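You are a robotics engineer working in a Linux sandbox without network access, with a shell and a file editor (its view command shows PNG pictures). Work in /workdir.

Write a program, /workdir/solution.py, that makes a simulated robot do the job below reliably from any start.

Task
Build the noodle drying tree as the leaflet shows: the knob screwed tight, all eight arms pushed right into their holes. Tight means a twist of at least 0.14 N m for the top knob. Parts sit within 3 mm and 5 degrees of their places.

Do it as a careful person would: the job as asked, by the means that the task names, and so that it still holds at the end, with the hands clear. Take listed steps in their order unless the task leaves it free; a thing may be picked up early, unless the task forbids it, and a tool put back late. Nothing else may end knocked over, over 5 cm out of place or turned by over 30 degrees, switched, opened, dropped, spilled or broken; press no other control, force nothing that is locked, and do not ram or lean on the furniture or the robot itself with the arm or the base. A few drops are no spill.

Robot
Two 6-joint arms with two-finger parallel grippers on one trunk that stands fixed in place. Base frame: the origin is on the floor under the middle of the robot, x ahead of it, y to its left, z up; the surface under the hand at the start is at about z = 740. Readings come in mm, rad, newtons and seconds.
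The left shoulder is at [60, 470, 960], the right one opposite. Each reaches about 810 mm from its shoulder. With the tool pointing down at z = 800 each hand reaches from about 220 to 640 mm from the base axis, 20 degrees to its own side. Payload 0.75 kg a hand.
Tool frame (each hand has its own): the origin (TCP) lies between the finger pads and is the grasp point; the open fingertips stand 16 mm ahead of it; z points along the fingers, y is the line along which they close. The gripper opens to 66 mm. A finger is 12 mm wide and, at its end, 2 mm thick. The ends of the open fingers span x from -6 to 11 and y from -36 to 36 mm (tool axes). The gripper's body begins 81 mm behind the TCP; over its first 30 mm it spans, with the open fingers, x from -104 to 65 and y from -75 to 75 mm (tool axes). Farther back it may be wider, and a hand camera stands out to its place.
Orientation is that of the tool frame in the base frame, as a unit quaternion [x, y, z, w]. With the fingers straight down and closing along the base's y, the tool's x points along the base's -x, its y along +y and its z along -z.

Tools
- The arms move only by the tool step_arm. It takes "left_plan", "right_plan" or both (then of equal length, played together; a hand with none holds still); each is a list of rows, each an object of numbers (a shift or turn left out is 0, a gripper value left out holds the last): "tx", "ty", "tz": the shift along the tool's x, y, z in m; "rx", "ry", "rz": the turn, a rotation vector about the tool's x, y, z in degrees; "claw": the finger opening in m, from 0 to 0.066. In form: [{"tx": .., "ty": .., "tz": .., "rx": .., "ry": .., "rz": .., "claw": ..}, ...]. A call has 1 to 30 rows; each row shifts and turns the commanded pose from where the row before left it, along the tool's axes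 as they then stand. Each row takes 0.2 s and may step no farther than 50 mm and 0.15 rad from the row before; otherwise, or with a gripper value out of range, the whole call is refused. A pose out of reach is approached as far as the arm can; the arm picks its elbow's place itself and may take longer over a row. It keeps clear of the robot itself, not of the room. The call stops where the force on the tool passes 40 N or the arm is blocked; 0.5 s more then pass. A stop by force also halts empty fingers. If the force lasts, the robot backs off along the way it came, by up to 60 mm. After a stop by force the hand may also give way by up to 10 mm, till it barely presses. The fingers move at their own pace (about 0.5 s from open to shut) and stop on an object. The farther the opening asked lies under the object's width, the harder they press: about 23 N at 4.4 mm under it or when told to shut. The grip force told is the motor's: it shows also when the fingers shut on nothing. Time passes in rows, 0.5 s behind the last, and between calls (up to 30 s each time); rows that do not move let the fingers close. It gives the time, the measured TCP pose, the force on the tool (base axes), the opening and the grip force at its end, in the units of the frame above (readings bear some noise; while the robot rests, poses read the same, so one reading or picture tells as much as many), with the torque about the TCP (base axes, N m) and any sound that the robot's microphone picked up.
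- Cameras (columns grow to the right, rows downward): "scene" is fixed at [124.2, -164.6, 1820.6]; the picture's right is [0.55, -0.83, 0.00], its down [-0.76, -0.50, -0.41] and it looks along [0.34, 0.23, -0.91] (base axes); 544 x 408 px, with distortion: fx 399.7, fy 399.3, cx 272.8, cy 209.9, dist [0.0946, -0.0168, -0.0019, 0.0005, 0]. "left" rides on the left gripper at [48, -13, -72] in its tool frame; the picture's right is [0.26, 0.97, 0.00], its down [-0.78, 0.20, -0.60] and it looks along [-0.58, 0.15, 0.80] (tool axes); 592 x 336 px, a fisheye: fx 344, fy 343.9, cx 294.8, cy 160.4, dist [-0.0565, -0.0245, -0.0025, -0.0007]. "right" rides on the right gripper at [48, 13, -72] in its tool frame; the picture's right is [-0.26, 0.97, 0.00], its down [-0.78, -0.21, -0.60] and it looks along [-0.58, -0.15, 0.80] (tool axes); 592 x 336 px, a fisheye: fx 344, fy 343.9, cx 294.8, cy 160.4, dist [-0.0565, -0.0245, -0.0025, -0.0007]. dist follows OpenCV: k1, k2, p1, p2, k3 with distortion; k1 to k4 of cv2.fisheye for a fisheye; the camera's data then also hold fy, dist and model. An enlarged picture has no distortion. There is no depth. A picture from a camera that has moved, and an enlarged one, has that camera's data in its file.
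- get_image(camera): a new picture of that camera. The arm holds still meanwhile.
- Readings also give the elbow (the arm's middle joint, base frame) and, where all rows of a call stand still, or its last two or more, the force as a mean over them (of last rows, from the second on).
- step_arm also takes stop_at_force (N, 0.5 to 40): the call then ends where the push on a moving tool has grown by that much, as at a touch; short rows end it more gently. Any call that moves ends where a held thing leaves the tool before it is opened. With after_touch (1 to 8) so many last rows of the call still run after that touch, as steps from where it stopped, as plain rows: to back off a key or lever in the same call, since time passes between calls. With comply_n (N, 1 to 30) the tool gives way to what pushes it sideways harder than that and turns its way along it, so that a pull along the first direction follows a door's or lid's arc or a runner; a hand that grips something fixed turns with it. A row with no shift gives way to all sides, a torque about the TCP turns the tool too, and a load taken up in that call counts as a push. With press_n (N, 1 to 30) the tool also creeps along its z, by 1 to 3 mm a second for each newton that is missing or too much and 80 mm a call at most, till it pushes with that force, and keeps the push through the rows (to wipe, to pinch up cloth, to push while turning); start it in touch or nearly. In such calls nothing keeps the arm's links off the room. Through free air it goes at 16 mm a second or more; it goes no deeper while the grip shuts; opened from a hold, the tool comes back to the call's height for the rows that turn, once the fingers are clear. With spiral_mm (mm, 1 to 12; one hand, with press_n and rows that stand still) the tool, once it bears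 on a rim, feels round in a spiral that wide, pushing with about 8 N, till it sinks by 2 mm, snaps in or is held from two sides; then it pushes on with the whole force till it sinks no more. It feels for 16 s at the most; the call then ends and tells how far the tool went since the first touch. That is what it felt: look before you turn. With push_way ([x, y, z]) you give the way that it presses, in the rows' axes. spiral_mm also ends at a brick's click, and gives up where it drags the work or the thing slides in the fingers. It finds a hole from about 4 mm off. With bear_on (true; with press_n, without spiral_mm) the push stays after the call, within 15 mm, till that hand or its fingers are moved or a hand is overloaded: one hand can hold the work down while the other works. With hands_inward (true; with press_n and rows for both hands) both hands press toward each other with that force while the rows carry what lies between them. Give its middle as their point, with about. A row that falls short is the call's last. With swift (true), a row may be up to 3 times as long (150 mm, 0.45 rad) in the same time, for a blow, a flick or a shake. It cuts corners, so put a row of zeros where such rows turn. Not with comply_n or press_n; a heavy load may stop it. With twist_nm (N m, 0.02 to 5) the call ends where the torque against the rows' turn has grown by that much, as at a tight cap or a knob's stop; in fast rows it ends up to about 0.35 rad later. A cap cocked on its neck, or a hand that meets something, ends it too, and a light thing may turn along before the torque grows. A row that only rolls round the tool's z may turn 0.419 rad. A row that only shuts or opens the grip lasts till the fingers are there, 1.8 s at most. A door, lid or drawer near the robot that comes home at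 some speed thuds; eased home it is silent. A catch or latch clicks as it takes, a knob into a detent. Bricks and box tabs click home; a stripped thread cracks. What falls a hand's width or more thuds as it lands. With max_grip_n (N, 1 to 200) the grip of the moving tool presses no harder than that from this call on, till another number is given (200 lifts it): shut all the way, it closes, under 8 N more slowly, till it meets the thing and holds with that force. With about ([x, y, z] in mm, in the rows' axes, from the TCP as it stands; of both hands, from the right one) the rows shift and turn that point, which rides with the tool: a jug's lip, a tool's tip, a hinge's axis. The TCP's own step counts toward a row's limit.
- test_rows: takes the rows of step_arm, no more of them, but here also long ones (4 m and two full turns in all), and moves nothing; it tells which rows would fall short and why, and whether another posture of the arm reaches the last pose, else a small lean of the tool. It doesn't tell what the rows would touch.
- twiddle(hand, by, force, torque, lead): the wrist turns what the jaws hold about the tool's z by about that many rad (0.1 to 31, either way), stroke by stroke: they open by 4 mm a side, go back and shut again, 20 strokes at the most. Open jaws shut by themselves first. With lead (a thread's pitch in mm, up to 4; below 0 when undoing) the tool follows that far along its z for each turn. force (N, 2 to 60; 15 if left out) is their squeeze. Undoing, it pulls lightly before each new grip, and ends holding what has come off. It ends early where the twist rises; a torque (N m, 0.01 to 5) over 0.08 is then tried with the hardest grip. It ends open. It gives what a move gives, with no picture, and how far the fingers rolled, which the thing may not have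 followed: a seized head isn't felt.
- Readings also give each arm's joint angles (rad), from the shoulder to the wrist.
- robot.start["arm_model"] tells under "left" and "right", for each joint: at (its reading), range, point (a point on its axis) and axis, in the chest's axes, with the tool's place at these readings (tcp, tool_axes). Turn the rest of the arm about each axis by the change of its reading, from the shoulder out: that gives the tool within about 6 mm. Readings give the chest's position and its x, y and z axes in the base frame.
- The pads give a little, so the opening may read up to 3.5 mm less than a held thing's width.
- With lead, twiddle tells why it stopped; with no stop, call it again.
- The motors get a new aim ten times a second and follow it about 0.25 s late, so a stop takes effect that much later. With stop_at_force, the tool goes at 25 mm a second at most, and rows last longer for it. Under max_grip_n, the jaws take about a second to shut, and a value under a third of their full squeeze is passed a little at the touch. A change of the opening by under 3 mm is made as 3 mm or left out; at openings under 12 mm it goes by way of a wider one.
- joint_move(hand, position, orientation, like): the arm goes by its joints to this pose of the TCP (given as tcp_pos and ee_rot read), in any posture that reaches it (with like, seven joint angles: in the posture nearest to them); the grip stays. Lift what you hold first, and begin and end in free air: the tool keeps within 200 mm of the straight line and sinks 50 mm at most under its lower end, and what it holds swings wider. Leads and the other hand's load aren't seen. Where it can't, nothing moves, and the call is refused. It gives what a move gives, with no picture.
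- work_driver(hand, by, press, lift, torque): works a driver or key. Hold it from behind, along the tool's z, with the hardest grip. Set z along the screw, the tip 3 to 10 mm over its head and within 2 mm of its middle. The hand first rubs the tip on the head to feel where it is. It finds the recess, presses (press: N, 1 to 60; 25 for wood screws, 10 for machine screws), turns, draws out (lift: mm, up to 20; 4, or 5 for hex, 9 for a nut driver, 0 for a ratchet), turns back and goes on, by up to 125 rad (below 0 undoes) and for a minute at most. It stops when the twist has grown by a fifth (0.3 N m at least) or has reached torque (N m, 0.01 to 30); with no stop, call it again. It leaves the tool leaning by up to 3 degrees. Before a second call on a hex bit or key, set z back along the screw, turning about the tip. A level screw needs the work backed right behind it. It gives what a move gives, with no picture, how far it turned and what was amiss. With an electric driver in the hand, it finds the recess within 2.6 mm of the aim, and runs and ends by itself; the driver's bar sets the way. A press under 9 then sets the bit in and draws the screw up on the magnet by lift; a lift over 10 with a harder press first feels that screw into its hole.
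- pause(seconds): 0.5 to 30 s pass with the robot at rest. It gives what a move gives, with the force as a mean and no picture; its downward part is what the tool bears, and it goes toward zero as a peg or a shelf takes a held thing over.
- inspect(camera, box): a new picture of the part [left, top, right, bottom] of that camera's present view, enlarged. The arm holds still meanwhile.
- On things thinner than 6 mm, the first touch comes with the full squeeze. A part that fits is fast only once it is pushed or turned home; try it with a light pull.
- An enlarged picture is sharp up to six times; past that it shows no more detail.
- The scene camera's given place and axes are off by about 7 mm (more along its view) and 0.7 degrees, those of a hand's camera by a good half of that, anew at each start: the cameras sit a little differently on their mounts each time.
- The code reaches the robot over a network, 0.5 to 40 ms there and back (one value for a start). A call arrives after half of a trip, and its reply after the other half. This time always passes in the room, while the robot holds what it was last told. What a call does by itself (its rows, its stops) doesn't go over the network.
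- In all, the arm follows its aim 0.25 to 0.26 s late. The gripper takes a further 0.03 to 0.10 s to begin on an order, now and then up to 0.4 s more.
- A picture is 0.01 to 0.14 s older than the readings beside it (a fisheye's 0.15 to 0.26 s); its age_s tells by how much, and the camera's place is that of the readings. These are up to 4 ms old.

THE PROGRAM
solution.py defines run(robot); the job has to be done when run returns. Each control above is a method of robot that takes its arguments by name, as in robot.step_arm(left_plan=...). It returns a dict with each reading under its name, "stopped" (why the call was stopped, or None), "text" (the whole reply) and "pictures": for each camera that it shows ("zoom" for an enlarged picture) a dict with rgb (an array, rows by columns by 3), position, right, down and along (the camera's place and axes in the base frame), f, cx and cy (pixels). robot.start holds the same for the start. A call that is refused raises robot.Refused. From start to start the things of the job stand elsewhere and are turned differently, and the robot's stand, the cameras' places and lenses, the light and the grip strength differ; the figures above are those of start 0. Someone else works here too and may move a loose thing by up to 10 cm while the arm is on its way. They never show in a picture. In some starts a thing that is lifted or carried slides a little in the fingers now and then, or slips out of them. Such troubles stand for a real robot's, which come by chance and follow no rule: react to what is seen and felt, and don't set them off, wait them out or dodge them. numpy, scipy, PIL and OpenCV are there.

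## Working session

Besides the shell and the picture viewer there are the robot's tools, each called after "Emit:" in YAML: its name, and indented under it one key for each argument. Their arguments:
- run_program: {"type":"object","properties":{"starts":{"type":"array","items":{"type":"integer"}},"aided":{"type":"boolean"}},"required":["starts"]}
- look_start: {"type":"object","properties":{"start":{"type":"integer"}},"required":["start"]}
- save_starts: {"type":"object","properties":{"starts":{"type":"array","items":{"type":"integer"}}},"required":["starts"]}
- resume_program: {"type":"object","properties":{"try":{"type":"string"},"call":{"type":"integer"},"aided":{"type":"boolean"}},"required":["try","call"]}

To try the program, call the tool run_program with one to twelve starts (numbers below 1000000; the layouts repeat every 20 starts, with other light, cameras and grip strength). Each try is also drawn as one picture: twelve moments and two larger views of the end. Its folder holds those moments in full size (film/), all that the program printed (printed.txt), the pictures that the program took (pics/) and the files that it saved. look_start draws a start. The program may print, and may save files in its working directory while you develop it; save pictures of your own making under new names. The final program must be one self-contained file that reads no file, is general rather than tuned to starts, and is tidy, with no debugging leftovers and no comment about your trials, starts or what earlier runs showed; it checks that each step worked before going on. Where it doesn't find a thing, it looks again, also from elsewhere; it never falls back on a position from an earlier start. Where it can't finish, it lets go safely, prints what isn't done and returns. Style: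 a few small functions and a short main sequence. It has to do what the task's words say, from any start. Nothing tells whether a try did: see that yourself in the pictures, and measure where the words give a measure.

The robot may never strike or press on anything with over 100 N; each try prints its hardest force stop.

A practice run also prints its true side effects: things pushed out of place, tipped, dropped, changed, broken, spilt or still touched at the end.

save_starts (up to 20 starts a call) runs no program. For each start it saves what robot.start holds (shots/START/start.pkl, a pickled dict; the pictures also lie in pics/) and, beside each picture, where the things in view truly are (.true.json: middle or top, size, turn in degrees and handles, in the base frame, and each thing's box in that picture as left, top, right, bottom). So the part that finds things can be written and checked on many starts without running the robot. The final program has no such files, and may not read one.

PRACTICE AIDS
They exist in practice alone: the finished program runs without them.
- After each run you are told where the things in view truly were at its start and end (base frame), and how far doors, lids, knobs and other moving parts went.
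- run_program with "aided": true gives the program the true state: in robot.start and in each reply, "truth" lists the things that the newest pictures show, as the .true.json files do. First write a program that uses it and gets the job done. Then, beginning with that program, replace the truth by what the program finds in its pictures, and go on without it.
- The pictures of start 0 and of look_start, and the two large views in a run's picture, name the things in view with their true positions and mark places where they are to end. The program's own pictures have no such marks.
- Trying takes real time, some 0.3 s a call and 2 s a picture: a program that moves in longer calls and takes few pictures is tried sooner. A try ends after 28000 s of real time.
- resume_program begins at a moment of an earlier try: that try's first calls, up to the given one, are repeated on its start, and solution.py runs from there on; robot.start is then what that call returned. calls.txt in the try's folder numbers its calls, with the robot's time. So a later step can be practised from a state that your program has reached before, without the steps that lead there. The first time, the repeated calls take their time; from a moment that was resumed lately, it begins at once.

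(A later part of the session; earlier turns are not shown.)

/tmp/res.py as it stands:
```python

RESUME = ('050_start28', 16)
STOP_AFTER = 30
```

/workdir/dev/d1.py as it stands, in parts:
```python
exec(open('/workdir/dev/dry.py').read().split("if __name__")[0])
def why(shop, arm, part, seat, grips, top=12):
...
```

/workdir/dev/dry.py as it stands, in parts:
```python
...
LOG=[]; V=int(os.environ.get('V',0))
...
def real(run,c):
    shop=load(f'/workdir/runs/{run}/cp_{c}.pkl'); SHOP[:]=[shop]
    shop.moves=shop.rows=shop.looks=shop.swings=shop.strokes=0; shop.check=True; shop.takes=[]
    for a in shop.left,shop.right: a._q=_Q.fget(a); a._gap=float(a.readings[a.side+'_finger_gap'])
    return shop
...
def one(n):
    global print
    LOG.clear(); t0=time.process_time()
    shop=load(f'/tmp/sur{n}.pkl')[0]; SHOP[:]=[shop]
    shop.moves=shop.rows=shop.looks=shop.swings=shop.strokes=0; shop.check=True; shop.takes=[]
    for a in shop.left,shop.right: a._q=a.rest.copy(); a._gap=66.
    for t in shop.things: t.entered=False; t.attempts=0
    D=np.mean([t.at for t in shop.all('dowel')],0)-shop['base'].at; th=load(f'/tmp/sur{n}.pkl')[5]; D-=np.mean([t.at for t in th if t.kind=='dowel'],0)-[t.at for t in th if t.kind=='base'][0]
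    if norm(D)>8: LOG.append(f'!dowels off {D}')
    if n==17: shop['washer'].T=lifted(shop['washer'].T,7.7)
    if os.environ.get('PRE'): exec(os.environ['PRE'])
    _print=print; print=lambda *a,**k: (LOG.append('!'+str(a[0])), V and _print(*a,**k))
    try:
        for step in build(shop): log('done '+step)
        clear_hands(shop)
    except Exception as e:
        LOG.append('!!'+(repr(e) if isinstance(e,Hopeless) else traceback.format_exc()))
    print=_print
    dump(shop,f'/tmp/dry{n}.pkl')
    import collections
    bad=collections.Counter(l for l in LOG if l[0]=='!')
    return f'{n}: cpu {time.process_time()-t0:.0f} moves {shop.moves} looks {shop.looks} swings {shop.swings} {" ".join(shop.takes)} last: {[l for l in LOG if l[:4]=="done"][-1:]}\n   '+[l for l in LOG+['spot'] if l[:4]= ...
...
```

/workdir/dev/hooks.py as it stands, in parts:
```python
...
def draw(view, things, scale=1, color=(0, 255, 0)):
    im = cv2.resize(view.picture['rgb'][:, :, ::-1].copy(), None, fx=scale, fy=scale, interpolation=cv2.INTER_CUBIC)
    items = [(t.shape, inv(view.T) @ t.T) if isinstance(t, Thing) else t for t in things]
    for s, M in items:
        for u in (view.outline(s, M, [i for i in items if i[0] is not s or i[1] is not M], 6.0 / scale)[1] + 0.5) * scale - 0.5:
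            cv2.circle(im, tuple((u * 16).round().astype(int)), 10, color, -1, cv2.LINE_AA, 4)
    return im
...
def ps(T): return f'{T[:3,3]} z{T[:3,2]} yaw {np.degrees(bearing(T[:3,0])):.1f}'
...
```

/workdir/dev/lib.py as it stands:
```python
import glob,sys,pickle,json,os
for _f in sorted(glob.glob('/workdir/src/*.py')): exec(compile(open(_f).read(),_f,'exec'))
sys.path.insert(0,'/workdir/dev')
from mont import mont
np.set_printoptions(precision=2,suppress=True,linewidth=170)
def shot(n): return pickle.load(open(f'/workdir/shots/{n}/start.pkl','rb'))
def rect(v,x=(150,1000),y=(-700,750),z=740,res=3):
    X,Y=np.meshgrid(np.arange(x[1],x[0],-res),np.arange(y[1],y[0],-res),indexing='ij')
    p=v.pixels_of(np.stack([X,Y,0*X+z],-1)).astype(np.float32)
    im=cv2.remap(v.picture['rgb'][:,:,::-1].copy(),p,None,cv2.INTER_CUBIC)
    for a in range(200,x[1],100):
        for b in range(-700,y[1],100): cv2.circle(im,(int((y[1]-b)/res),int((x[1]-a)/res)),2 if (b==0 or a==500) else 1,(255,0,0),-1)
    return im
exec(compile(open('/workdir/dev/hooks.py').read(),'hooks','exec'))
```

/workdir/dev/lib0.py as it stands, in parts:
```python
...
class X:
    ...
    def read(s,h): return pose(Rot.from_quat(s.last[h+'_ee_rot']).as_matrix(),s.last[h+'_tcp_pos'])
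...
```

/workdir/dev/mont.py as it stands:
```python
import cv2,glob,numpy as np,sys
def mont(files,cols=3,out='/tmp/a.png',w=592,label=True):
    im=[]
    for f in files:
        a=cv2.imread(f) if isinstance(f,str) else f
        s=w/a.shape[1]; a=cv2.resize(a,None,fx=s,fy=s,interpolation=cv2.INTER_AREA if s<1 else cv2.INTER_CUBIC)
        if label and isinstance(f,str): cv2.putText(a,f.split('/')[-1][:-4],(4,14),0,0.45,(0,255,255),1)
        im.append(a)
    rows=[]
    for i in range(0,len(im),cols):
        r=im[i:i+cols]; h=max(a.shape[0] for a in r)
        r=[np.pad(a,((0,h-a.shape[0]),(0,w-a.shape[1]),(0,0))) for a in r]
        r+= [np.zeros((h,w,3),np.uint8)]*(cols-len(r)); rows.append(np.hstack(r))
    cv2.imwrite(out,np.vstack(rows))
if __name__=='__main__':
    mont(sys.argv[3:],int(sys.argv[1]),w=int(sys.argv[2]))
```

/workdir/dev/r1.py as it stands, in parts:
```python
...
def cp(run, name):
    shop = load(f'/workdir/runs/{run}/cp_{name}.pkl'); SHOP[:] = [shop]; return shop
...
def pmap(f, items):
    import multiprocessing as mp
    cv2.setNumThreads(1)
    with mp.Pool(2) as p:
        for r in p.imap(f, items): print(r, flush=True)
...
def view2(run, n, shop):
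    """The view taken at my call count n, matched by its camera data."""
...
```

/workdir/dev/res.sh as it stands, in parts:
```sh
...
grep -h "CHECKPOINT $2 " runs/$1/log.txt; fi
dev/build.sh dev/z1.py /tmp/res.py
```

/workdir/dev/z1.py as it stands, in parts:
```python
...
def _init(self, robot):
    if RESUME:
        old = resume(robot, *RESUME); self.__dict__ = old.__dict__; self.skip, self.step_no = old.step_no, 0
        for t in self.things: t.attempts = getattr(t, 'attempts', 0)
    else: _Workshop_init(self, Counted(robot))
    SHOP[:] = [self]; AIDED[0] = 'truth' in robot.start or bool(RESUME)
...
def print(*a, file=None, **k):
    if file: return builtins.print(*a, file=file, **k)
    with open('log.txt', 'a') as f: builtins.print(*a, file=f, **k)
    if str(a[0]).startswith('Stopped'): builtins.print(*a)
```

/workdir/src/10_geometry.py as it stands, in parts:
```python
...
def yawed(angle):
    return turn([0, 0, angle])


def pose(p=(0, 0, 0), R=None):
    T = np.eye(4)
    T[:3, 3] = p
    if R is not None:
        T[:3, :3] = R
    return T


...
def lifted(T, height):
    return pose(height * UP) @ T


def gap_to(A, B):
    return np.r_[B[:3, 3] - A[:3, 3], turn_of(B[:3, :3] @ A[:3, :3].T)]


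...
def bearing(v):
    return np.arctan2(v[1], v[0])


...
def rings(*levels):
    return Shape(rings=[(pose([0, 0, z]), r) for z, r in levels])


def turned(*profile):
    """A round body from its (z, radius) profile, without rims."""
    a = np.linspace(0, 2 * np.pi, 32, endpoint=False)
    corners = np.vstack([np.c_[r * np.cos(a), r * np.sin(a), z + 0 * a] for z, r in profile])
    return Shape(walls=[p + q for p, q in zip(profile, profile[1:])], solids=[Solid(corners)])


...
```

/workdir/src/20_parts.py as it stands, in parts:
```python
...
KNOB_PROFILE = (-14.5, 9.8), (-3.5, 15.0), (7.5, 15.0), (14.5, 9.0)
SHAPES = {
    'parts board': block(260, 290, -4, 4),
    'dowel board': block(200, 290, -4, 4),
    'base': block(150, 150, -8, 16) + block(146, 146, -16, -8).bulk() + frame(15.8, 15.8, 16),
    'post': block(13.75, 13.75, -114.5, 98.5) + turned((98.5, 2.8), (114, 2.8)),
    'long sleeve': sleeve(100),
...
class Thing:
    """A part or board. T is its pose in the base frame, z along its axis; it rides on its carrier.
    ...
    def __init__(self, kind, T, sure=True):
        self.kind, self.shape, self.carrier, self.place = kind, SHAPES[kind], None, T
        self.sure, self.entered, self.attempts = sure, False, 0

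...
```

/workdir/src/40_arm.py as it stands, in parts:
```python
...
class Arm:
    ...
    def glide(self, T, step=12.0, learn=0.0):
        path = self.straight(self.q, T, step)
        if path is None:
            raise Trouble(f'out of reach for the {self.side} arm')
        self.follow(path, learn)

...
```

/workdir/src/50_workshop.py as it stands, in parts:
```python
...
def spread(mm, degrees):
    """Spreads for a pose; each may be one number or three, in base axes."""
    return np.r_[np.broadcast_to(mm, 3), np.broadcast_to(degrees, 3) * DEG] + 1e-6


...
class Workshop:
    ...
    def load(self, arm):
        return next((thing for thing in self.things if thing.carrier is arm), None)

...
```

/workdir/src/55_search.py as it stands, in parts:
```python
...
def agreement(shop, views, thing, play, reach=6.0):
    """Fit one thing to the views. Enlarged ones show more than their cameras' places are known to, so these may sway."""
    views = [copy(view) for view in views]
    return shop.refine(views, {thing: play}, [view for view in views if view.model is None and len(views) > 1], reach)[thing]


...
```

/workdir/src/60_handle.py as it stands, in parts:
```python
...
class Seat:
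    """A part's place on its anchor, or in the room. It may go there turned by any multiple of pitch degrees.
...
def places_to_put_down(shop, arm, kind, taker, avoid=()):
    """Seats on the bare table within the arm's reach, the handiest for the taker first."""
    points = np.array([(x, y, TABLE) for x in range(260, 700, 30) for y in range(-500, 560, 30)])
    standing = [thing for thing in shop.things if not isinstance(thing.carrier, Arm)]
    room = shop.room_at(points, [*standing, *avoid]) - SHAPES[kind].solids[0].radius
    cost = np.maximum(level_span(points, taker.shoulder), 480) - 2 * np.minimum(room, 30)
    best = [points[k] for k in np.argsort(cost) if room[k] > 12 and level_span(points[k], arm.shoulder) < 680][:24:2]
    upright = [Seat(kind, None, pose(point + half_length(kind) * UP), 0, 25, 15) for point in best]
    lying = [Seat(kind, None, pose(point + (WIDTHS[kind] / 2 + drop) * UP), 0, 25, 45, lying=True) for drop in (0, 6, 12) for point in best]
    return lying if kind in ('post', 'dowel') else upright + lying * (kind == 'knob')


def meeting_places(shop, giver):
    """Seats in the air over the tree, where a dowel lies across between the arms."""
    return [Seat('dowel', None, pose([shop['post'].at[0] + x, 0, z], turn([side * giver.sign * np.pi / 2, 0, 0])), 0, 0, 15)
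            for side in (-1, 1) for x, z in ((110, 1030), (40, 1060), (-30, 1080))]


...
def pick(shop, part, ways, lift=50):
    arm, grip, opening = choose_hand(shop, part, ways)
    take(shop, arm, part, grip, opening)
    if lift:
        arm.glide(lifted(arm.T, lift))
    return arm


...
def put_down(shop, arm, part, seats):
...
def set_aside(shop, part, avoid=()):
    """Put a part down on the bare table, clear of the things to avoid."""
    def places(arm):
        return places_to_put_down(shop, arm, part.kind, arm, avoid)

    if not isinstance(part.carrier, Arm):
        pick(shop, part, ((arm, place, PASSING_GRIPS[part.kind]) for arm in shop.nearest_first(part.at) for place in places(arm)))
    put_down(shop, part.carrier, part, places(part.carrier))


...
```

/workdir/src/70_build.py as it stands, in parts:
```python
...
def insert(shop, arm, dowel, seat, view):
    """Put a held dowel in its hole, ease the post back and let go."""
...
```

View /tmp/a.png

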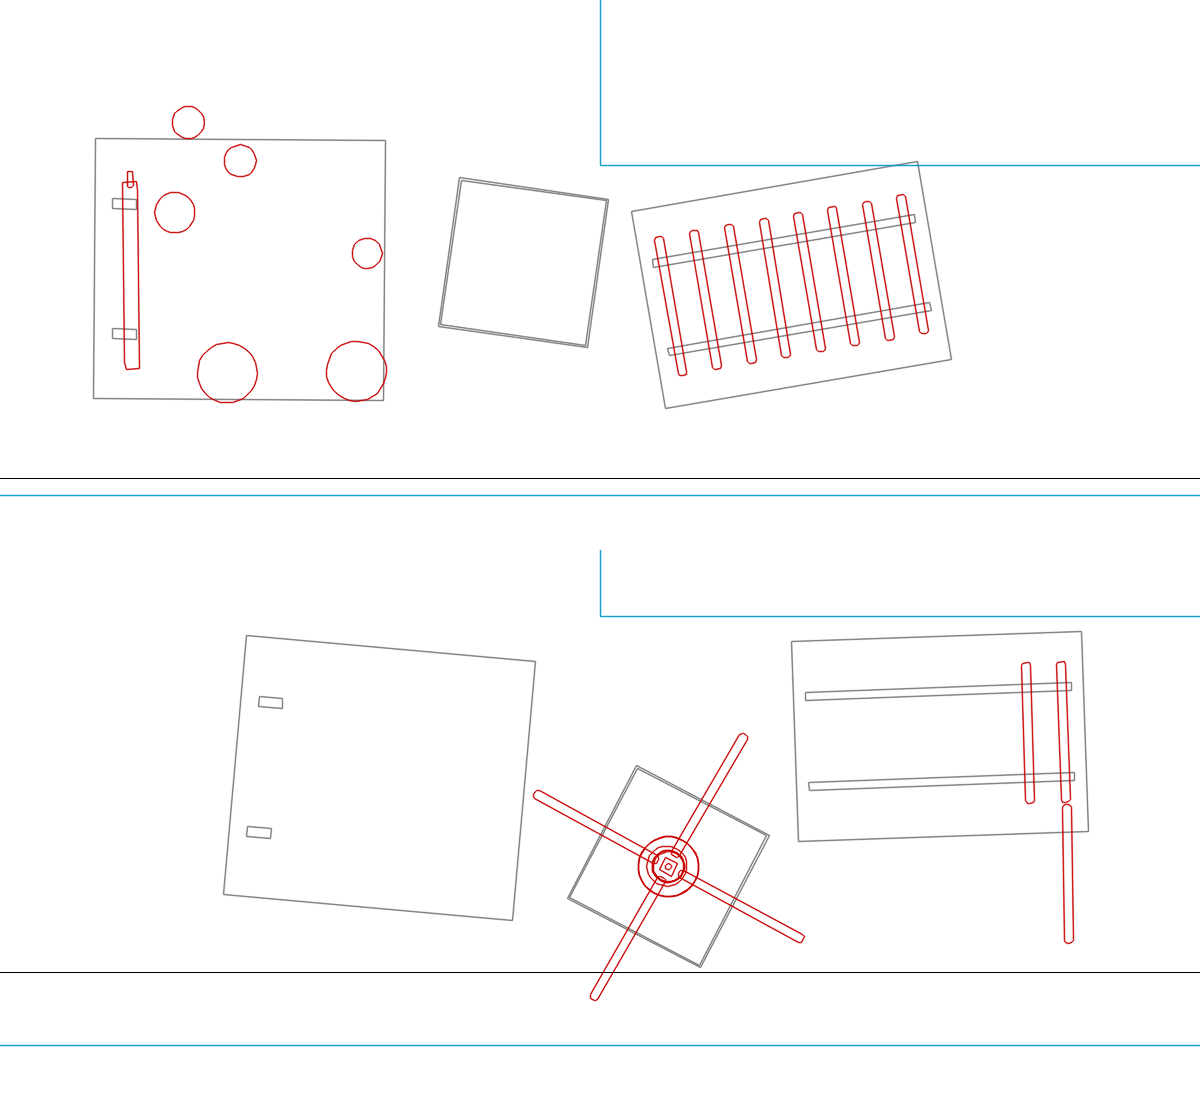

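```bash
cd /workdir; cat > /tmp/ed.py <<'EOF'
import sys
sys.path.insert(0,'dev'); from sub import sub
sub('60', '''    if lift:
        arm.glide(lifted(arm.T, lift))
''', '''    if lift:
        part.taken_from = pose(part.at, yawed(bearing(part.axis)))
        arm.glide(lifted(arm.T, lift))
''')
sub('60', '''def meeting_places(''', '''def ways_back(part):
    """The seat of a post or a dowel where it was taken from, if it is one."""
    if part.kind in ('post', 'dowel') and part.taken_from is not None:
        seat = Seat(part.kind, None, lifted(part.taken_from, 1.5), 0, 25, 90 if part.kind == 'post' else 15, lying=True)
        seat.spins = [spin for spin in seat.spins if abs(spin[0, 2]) > 0.99]
        yield seat


def meeting_places(''')
sub('60', "for drop in (0, 6, 12)", "for drop in (0, 8, 16)")
sub('60', '''"""Put a part down on the bare table, clear of the things to avoid."""''', '''"""Put a part back, or down on the bare table, clear of the things to avoid."""''')
sub('60', "put_down(shop, part.carrier, part, places(part.carrier))", "put_down(shop, part.carrier, part, [*ways_back(part), *places(part.carrier)])")
sub('20', "self.sure, self.entered, self.attempts = sure, False, 0", "self.sure, self.entered, self.attempts, self.taken_from = sure, False, 0, None")
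sub('dev/z1.py', "for t in self.things: t.attempts = getattr(t, 'attempts', 0)", "for t in self.things: t.attempts = getattr(t, 'attempts', 0); t.taken_from = getattr(t, 'taken_from', None)")
sub('dev/dry.py', "t.entered=False; t.attempts=0", "t.entered=False; t.attempts=0; t.taken_from=None")
EOF
python3 /tmp/ed.py; cat > /tmp/v.py <<'EOF'
exec(open('/workdir/dev/d1.py').read())
for run,c,at,ax in (('050_start23','c231',[433.75,476.14,765.7],[1,0,0]),('050_start25','c1269',[515.8,-391.8,762.6],[1,.03,0])):
    shop=real(run,c); arm=next(a for a in (shop.left,shop.right) if shop.load(a)); part=shop.load(arm)
    for tf in (pose(at,yawed(bearing(np.array(ax)))),None):
        shop=real(run,c); arm=getattr(shop,arm.side); part=shop.load(arm); part.taken_from=tf
        try: set_aside(shop,part); print(run,'put at',ps(part.T),LOG)
        except Trouble as t: print(run,t)
EOF
python3 /tmp/v.py; sed -n 60,104p runs/050_start25/log.txt | cut -c1-180;  grep -h "fit regrip" runs/050_start*/log.txt | awk '{print $4}' | tr '\n' ' '
```

```text
050_start23 put at [433.73 476.14 765.72] z[1. 0. 0.] yaw 7.2 []
050_start23 put at [679.4  549.62 762.14] z[ 0.7  -0.72  0.01] yaw 43.5 []
050_start25 put at [ 515.67 -391.82  762.28] z[1.   0.03 0.02] yaw 8.9 []
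050_start25 no place to put the dowel down
       fit see_on_post base 0.00 d [ 0.97 -0.26  0.  ] [-0.    0.    0.05] | washer 0.65 d [ 0.73 -0.08 -0.74] [-0.   -0.    0.26]
[523 t1001 c56] seated washer True [0. 0. 0.]  | TRUE post [385.0, -71.0, 863.0] y-118.0 t1 [748.0, 977.0] | TRUE washer [385.0, -72.0, 965.0] y-49.0 t0 [960.0, 969.0]
CHECKPOINT 8 at call 523 t=1001 cpu=56
[539 t1033 c60] locate knob [472.17  77.28 763.05] z[ 0. -0.  1.] yaw -0.0  | TRUE knob [474.0, 75.0, 762.0] y83.0 t0 [748.0, 777.0]
[539 t1033 c61] take knob left lean 35 h 9 open 46 at [472.17  77.28 763.05]
       fit take knob 0.52 d [-0.41  0.33 -0.01] [-0.   -0.02  0.  ]
     gap 28.5 miss [0.26 0.   0.09] [-0.46  1.04  0.26]
       fit sight base 0.00 d [-0.75  0.06 -0.36] [-0.    0.   -0.05] | knob 0.40 d [ 0.38 -0.36  0.11] [-0.  0.  0.]
       fit see_on_post base 0.00 d [ 0.47 -0.36  0.  ] [ 0. -0.  0.] | knob 0.53 d [ 0.62 -0.46  2.29] [ 0.   -0.    0.02]
[584 t1124 c64] seated knob False [0.   0.   7.29]  | TRUE post [385.0, -70.0, 863.0] y-118.0 t1 [748.0, 977.0] | TRUE knob [385.0, -72.0, 990.0] y124.0 t1 [975.0, 1005.0]
[584 t1124 c64] take knob right lean 0 h 10 open 46 at [383.59 -70.81 991.29]
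       fit take knob 0.30 d [-0.63 -0.77 -0.47] [0.02 0.01 0.  ]
Trying again: the knob is no longer where it was.
     at counted>mount>fetch>pick>take
       fit locate_base base 0.84 d [-0.49  2.25 -0.03] [ 0.02 -0.21 -0.96]
[594 t1137 c64] base [383.11 -68.56 755.97] z[-0. -0.  1.] yaw 62.2  | TRUE base [384.0, -70.0, 756.0] y-118.0 t0 [740.0, 772.0]
       fit see_on_post base 0.00 d [ 0.64 -1.25  0.  ] [-0.    0.    0.01] | knob 0.50 d [ 0.81 -1.38  2.3 ] [-0.    0.    0.03]
[598 t1142 c65] seated knob False [ 0.  -0.   7.3]  | TRUE post [385.0, -70.0, 863.0] y-118.0 t1 [748.0, 977.0] | TRUE knob [385.0, -72.0, 990.0] y124.0 t1 [975.0, 1005.0]
[598 t1142 c65] take knob right lean 0 h 10 open 46 at [383.74 -69.81 991.3 ]
       fit take knob 0.30 d [-0.7  -1.71 -0.48] [ 0.03 -0.   -0.  ]
Trying again: the knob is no longer where it was.
     at counted>mount>fetch>pick>take
       fit locate_base base 0.85 d [-0.64  1.37  0.18] [ 0.02 -0.23 -0.01]
[608 t1155 c65] base [383.11 -68.43 756.18] z[-0. -0.  1.] yaw 62.2  | TRUE base [384.0, -70.0, 756.0] y-118.0 t0 [740.0, 772.0]
       fit see_on_post base 0.00 d [ 0.77 -1.15  0.  ] [ 0.   -0.    0.05] | knob 0.51 d [ 0.91 -1.27  2.21] [ 0.   -0.    0.26]
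[612 t1160 c66] seated knob False [0.   0.   7.21]  | TRUE post [385.0, -70.0, 863.0] y-118.0 t1 [748.0, 977.0] | TRUE knob [385.0, -72.0, 990.0] y124.0 t1 [975.0, 1005.0]
[612 t1160 c66] take knob right lean 0 h 10 open 46 at [383.87 -69.59 991.21]
       fit take knob 0.30 d [-0.95 -1.82 -0.47] [0.03 0.02 0.02]
Trying again: the knob is no longer where it was.
     at counted>mount>fetch>pick>take
       fit locate_base base 0.84 d [-0.85  1.06  0.3 ] [ 0.04 -0.27 -0.06]
[622 t1173 c67] base [383.02 -68.53 756.3 ] z[-0. -0.  1.] yaw 62.2  | TRUE base [384.0, -70.0, 756.0] y-118.0 t0 [740.0, 772.0]
       fit see_on_post base 0.00 d [ 0.98 -0.94  0.  ] [ 0.   -0.    0.07] | knob 0.50 d [ 1.12 -1.05  2.15] [ 0.   -0.    0.37]
[626 t1178 c67] seated knob False [ 0.   -0.    7.15]  | TRUE post [385.0, -70.0, 863.0] y-118.0 t1 [748.0, 977.0] | TRUE knob [385.0, -72.0, 990.0] y124.0 t1 [975.0, 1005.0]
[626 t1178 c67] take knob right lean 0 h 10 open 46 at [384.   -69.46 991.15]
       fit take knob 0.33 d [-0.95 -1.72 -0.47] [0.04 0.   0.  ]
     gap 28.1 miss [0.21 0.   0.06] [ 0.13  0.65 -0.06]
       fit sight base 0.35 d [-1.72 -1.66  0.41] [ 0.    0.   -0.49] | knob 0.34 d [-0.92 -0.62  0.01] [-0. -0.  0.]
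       fit regrip knob 0.23 d [ 3.75 -1.68 -0.79] [-0.04  0.07 -0.05]
Trying again: the knob is not seen between the fingers.
     at counted>mount>seat_part>screw_down>regrip
       fit locate_base base 0.86 d [ 0.92  2.43 -0.34] [ 0.02 -0.12  0.41]
[664 t1264 c90] base [383.19 -68.69 756.07] z[-0. -0.  1.] yaw 62.2  | TRUE base [384.0, -70.0, 756.0] y-118.0 t0 [740.0, 772.0]
       fit see_on_post base 0.00 d [ 0.46 -0.68  0.  ] [0.   0.   0.01] | knob 0.46 d [ 0.7  -0.91  1.78] [ 0.   -0.    0.03]
[668 t1269 c91] seated knob False [-0.    0.    6.78]  | TRUE post [384.0, -71.0, 863.0] y-119.0 t1 [748.0, 977.0] | TRUE knob [385.0, -72.0, 990.0] y-18.0 t1 [975.0, 1004.0]
0.53 0.57 0.54 0.51 0.54 0.53 0.56 0.23 0.33 0.38 0.48 0.49 0.50 0.54 0.54 0.64 0.65 0.63 0.63 0.64 0.59 0.57 0.57 0.58 0.55 0.58 0.60 0.58 0.56 0.62 0.45 0.54 0.58 0.59 0.62 0.62 0.64 0.61 0.64 0.64 0.60 0.64 0.60 0.58 0.20 
```

```bash
cd /workdir; cat > /tmp/v.py <<'EOF'
exec(open('/workdir/dev/r1.py').read())
import re
BARE=turned(*KNOB_PROFILE)+rings(KNOB_PROFILE[0],KNOB_PROFILE[-1],(-14.5,3.3))
jobs=[]
for s in (22,25,26,28,29,30):
    run=f'050_start{s}'
    for f in sorted(glob.glob(f'runs/{run}/dbg/*_0_regrip.jpg'))[:2]: jobs.append((run,int(f.split('/')[-1][:4]),'regrip'))
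    L=open(f'runs/{run}/log.txt').read()
    T=sorted(int(f.split('/')[-1][:4]) for f in glob.glob(f'runs/{run}/dbg/*_0_take.jpg'))
    for m in re.findall(r'\[(\d+) t\d+ c\d+\] take knob',L)[:2]: jobs.append((run,min(t for t in T if t>int(m)),'take'))
def one(job):
    run,n,tag=job
    cs=sorted(int(f.split('_c')[-1][:-4]) for f in glob.glob(f'runs/{run}/cp_c*.pkl') if 'crash' not in f)
    out=f'{run} {n} {tag}'; ims=[]
    for shape in (SHAPES['knob'],BARE):
        shop=cp(run,'c%d'%max(c for c in cs if c<n)); v=view2(run,n,shop)
        shop.things=[Thing(k,T) for k,T in v.then]; knob=shop['knob']; knob.shape=shape; T=knob.T
        s=agreement(shop,[v],knob,spread([4,4,.8],[.7,.7,5]),8); out+=f' | {s:.2f} {gap_to(T,knob.T)[:3]}'
        cv2.imwrite(f'/tmp/k_{run[-2:]}_{n}.jpg',draw(v,[knob]))
        knob.T=pose([14,-14,0])@T; s=agreement(shop,[v],knob,spread([4,4,.8],[.7,.7,5]),4); out+=f' false {s:.2f}'
    return out
pmap(one,jobs)
EOF
rm -f /tmp/k_*; python3 /tmp/v.py; python3 dev/mont.py 3 500 /tmp/k_25_* /tmp/k_22_* | head -3; ls runs/050_start31/dbg | tail -3
```

```text
050_start22 629 regrip | 0.53 [-0.39  1.35 -0.27] false 0.12 | 0.50 [-0.4   1.36 -0.16] false 0.14
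050_start22 643 regrip | 0.57 [-1.16  1.22  0.15] false 0.14 | 0.55 [-1.18  1.23  0.19] false 0.13
050_start22 556 take | 0.55 [ 0.51 -0.25 -0.11] false 0.07 | 0.61 [ 0.57 -0.09 -0.05] false 0.08
050_start22 601 take | 0.50 [-0.81 -0.74 -0.31] false 0.08 | 0.48 [-0.83 -0.75 -0.26] false 0.09
050_start25 658 regrip | 0.23 [ 3.75 -1.68 -0.79] false 0.13 | 0.24 [ 3.66 -1.55 -0.72] false 0.13
050_start25 701 regrip | 0.33 [ 2.05 -0.63 -1.09] false 0.08 | 0.35 [ 2.08 -0.62 -0.87] false 0.11
050_start25 544 take | 0.52 [-0.41  0.33 -0.01] false 0.07 | 0.57 [-0.4  0.4  0. ] false 0.08
050_start25 589 take | 0.30 [-0.63 -0.77 -0.47] false 0.04 | 0.29 [-0.62 -0.75 -0.38] false 0.05
050_start26 776 regrip | 0.64 [-0.81  2.18  0.39] false 0.21 | 0.65 [-0.8   2.17  0.38] false 0.22
050_start26 786 regrip | 0.65 [0.85 0.71 0.11] false 0.17 | 0.65 [0.83 0.69 0.1 ] false 0.20
050_start26 739 take | 0.60 [-0.57  0.23 -0.05] false 0.05 | 0.58 [-0.56  0.24 -0.06] false 0.08
050_start28 671 regrip | 0.57 [-0.42  0.99 -0.33] false 0.24 | 0.51 [-0.39  1.01 -0.26] false 0.20
050_start28 680 regrip | 0.58 [-0.32  0.25  0.03] false 0.17 | 0.56 [-0.31  0.29  0.06] false 0.20
050_start28 591 take | 0.44 [-1.15 -0.37 -0.18] false 0.07 | 0.50 [-1.11 -0.36 -0.19] false 0.09
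050_start28 641 take | 0.48 [-0.39 -1.62 -0.35] false 0.12 | 0.49 [-0.41 -1.63 -0.31] false 0.12
050_start29 625 regrip | 0.62 [-1.69  1.9   0.06] false 0.12 | 0.56 [-1.71  1.94  0.13] false 0.12
050_start29 634 regrip | 0.45 [ 1.05  2.03 -1.15] false 0.21 | 0.45 [ 1.06  1.98 -1.08] false 0.22
050_start29 588 take | 0.70 [-0.5   0.32  0.03] false 0.05 | 0.64 [-0.5   0.33  0.05] false 0.06
050_start30 567 regrip | 0.64 [ 1.25 -0.69 -0.25] false 0.19 | 0.64 [ 1.27 -0.73 -0.18] false 0.24
050_start30 577 regrip | 0.61 [ 1.52  0.56 -0.4 ] false 0.19 | 0.61 [ 1.53  0.52 -0.34] false 0.16
050_start30 529 take | 0.63 [-0.39 -0.01 -0.1 ] false 0.05 | 0.58 [-0.38 -0.02 -0.09] false 0.04
0620_2_sight.jpg
0634_0_regrip.jpg
0643_0_regrip.jpg
```

View /tmp/a.png

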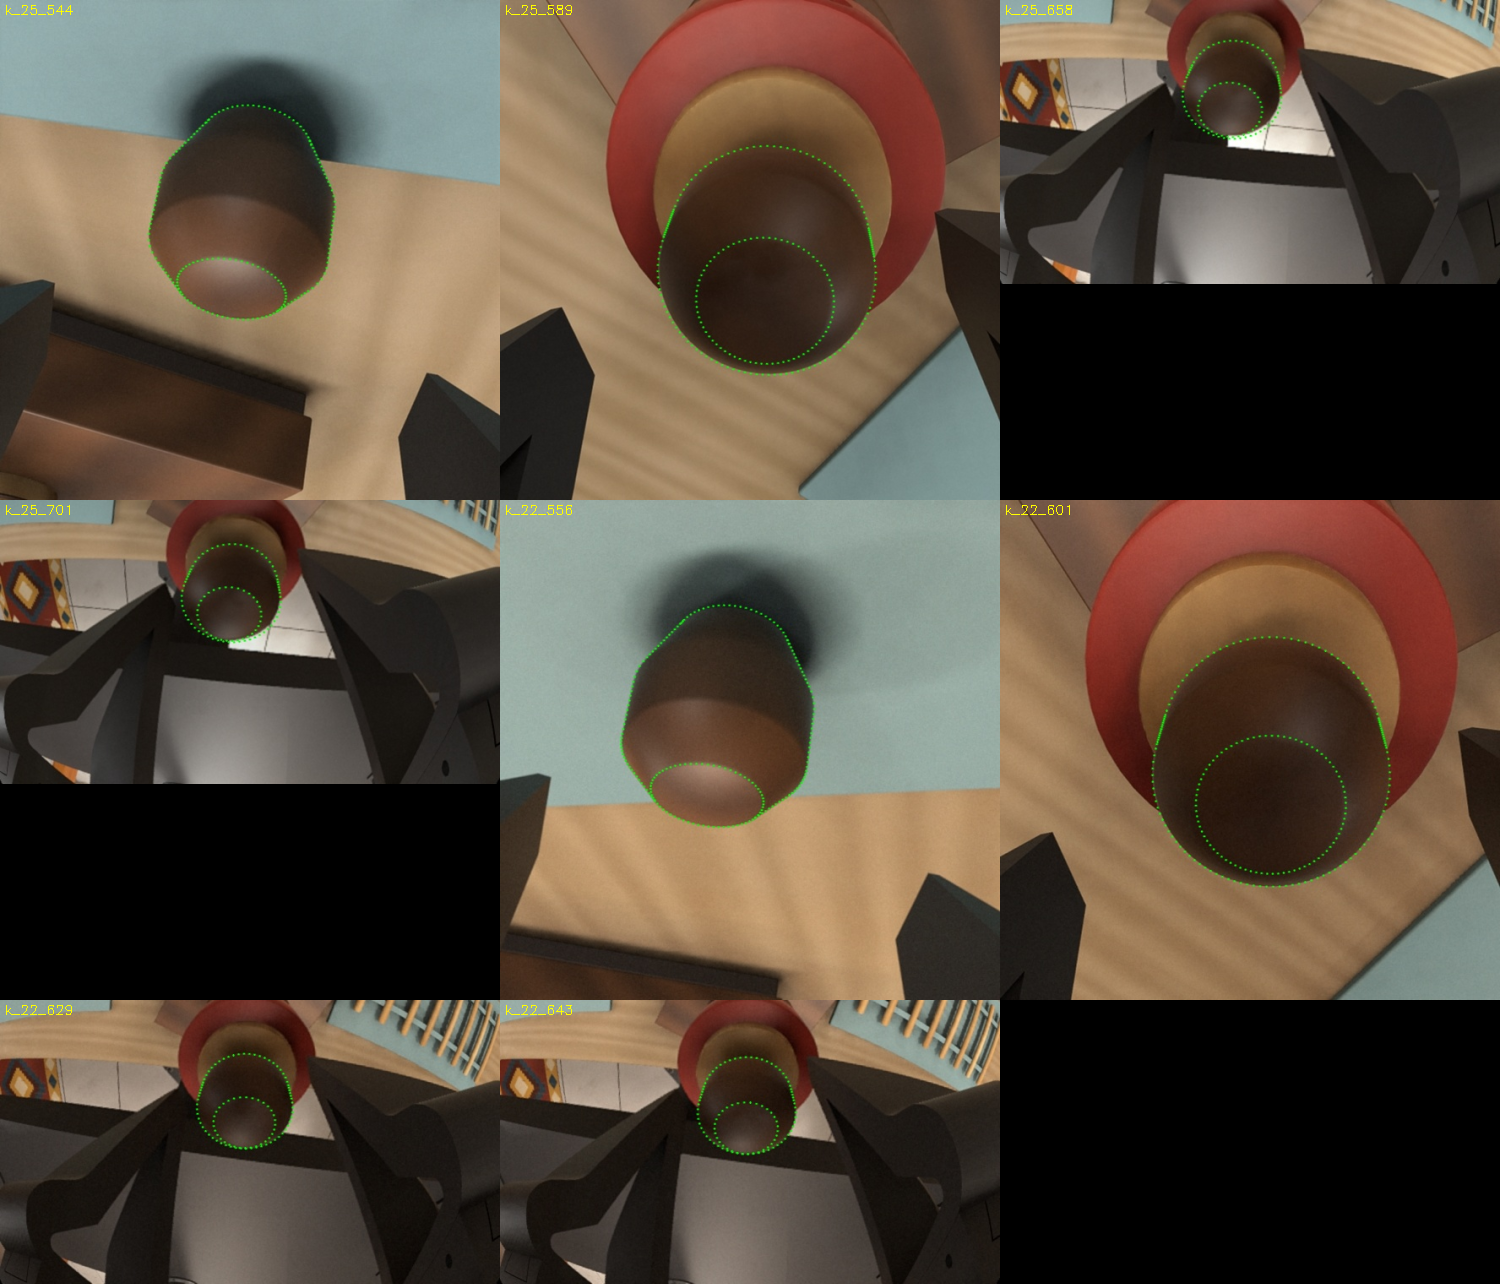

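```bash
cd /workdir; ls bak; mkdir -p bak/src10; cp src/* bak/src10/; wc -l src/*; cat dev/build.sh; cat dev/res.sh
```

```text
src1
src2
src3
src4
src5
src6
src7
src8
src9
  246 src/10_geometry.py
  111 src/20_parts.py
  189 src/30_vision.py
  210 src/40_arm.py
  234 src/50_workshop.py
  209 src/55_search.py
   78 src/57_survey.py
  302 src/60_handle.py
  454 src/70_build.py
 2033 total
#!/bin/bash
# no argument: the final program; else with hooks and an experiment file
cd /workdir
if [ -z "$1" ]; then cat src/*.py > solution.py; else cat src/*.py dev/hooks.py "$@" dev/guard.py > solution.py; fi
python3 -m py_compile solution.py && rm -rf __pycache__ && wc -l solution.py
#!/bin/bash
# dev/res.sh RUN CHECKPOINT [STOP_AFTER]: builds the dev program resuming there and prints the call number
cd /workdir
if [ -z "$1" ]; then echo "" > /tmp/res.py; else
case $2 in c*) C="'$2'";; *) C=$2;; esac
printf "\nRESUME = ('$1', $C)\nSTOP_AFTER = ${3:-99}\n" > /tmp/res.py
grep -h "CHECKPOINT $2 " runs/$1/log.txt; fi
dev/build.sh dev/z1.py /tmp/res.py
```

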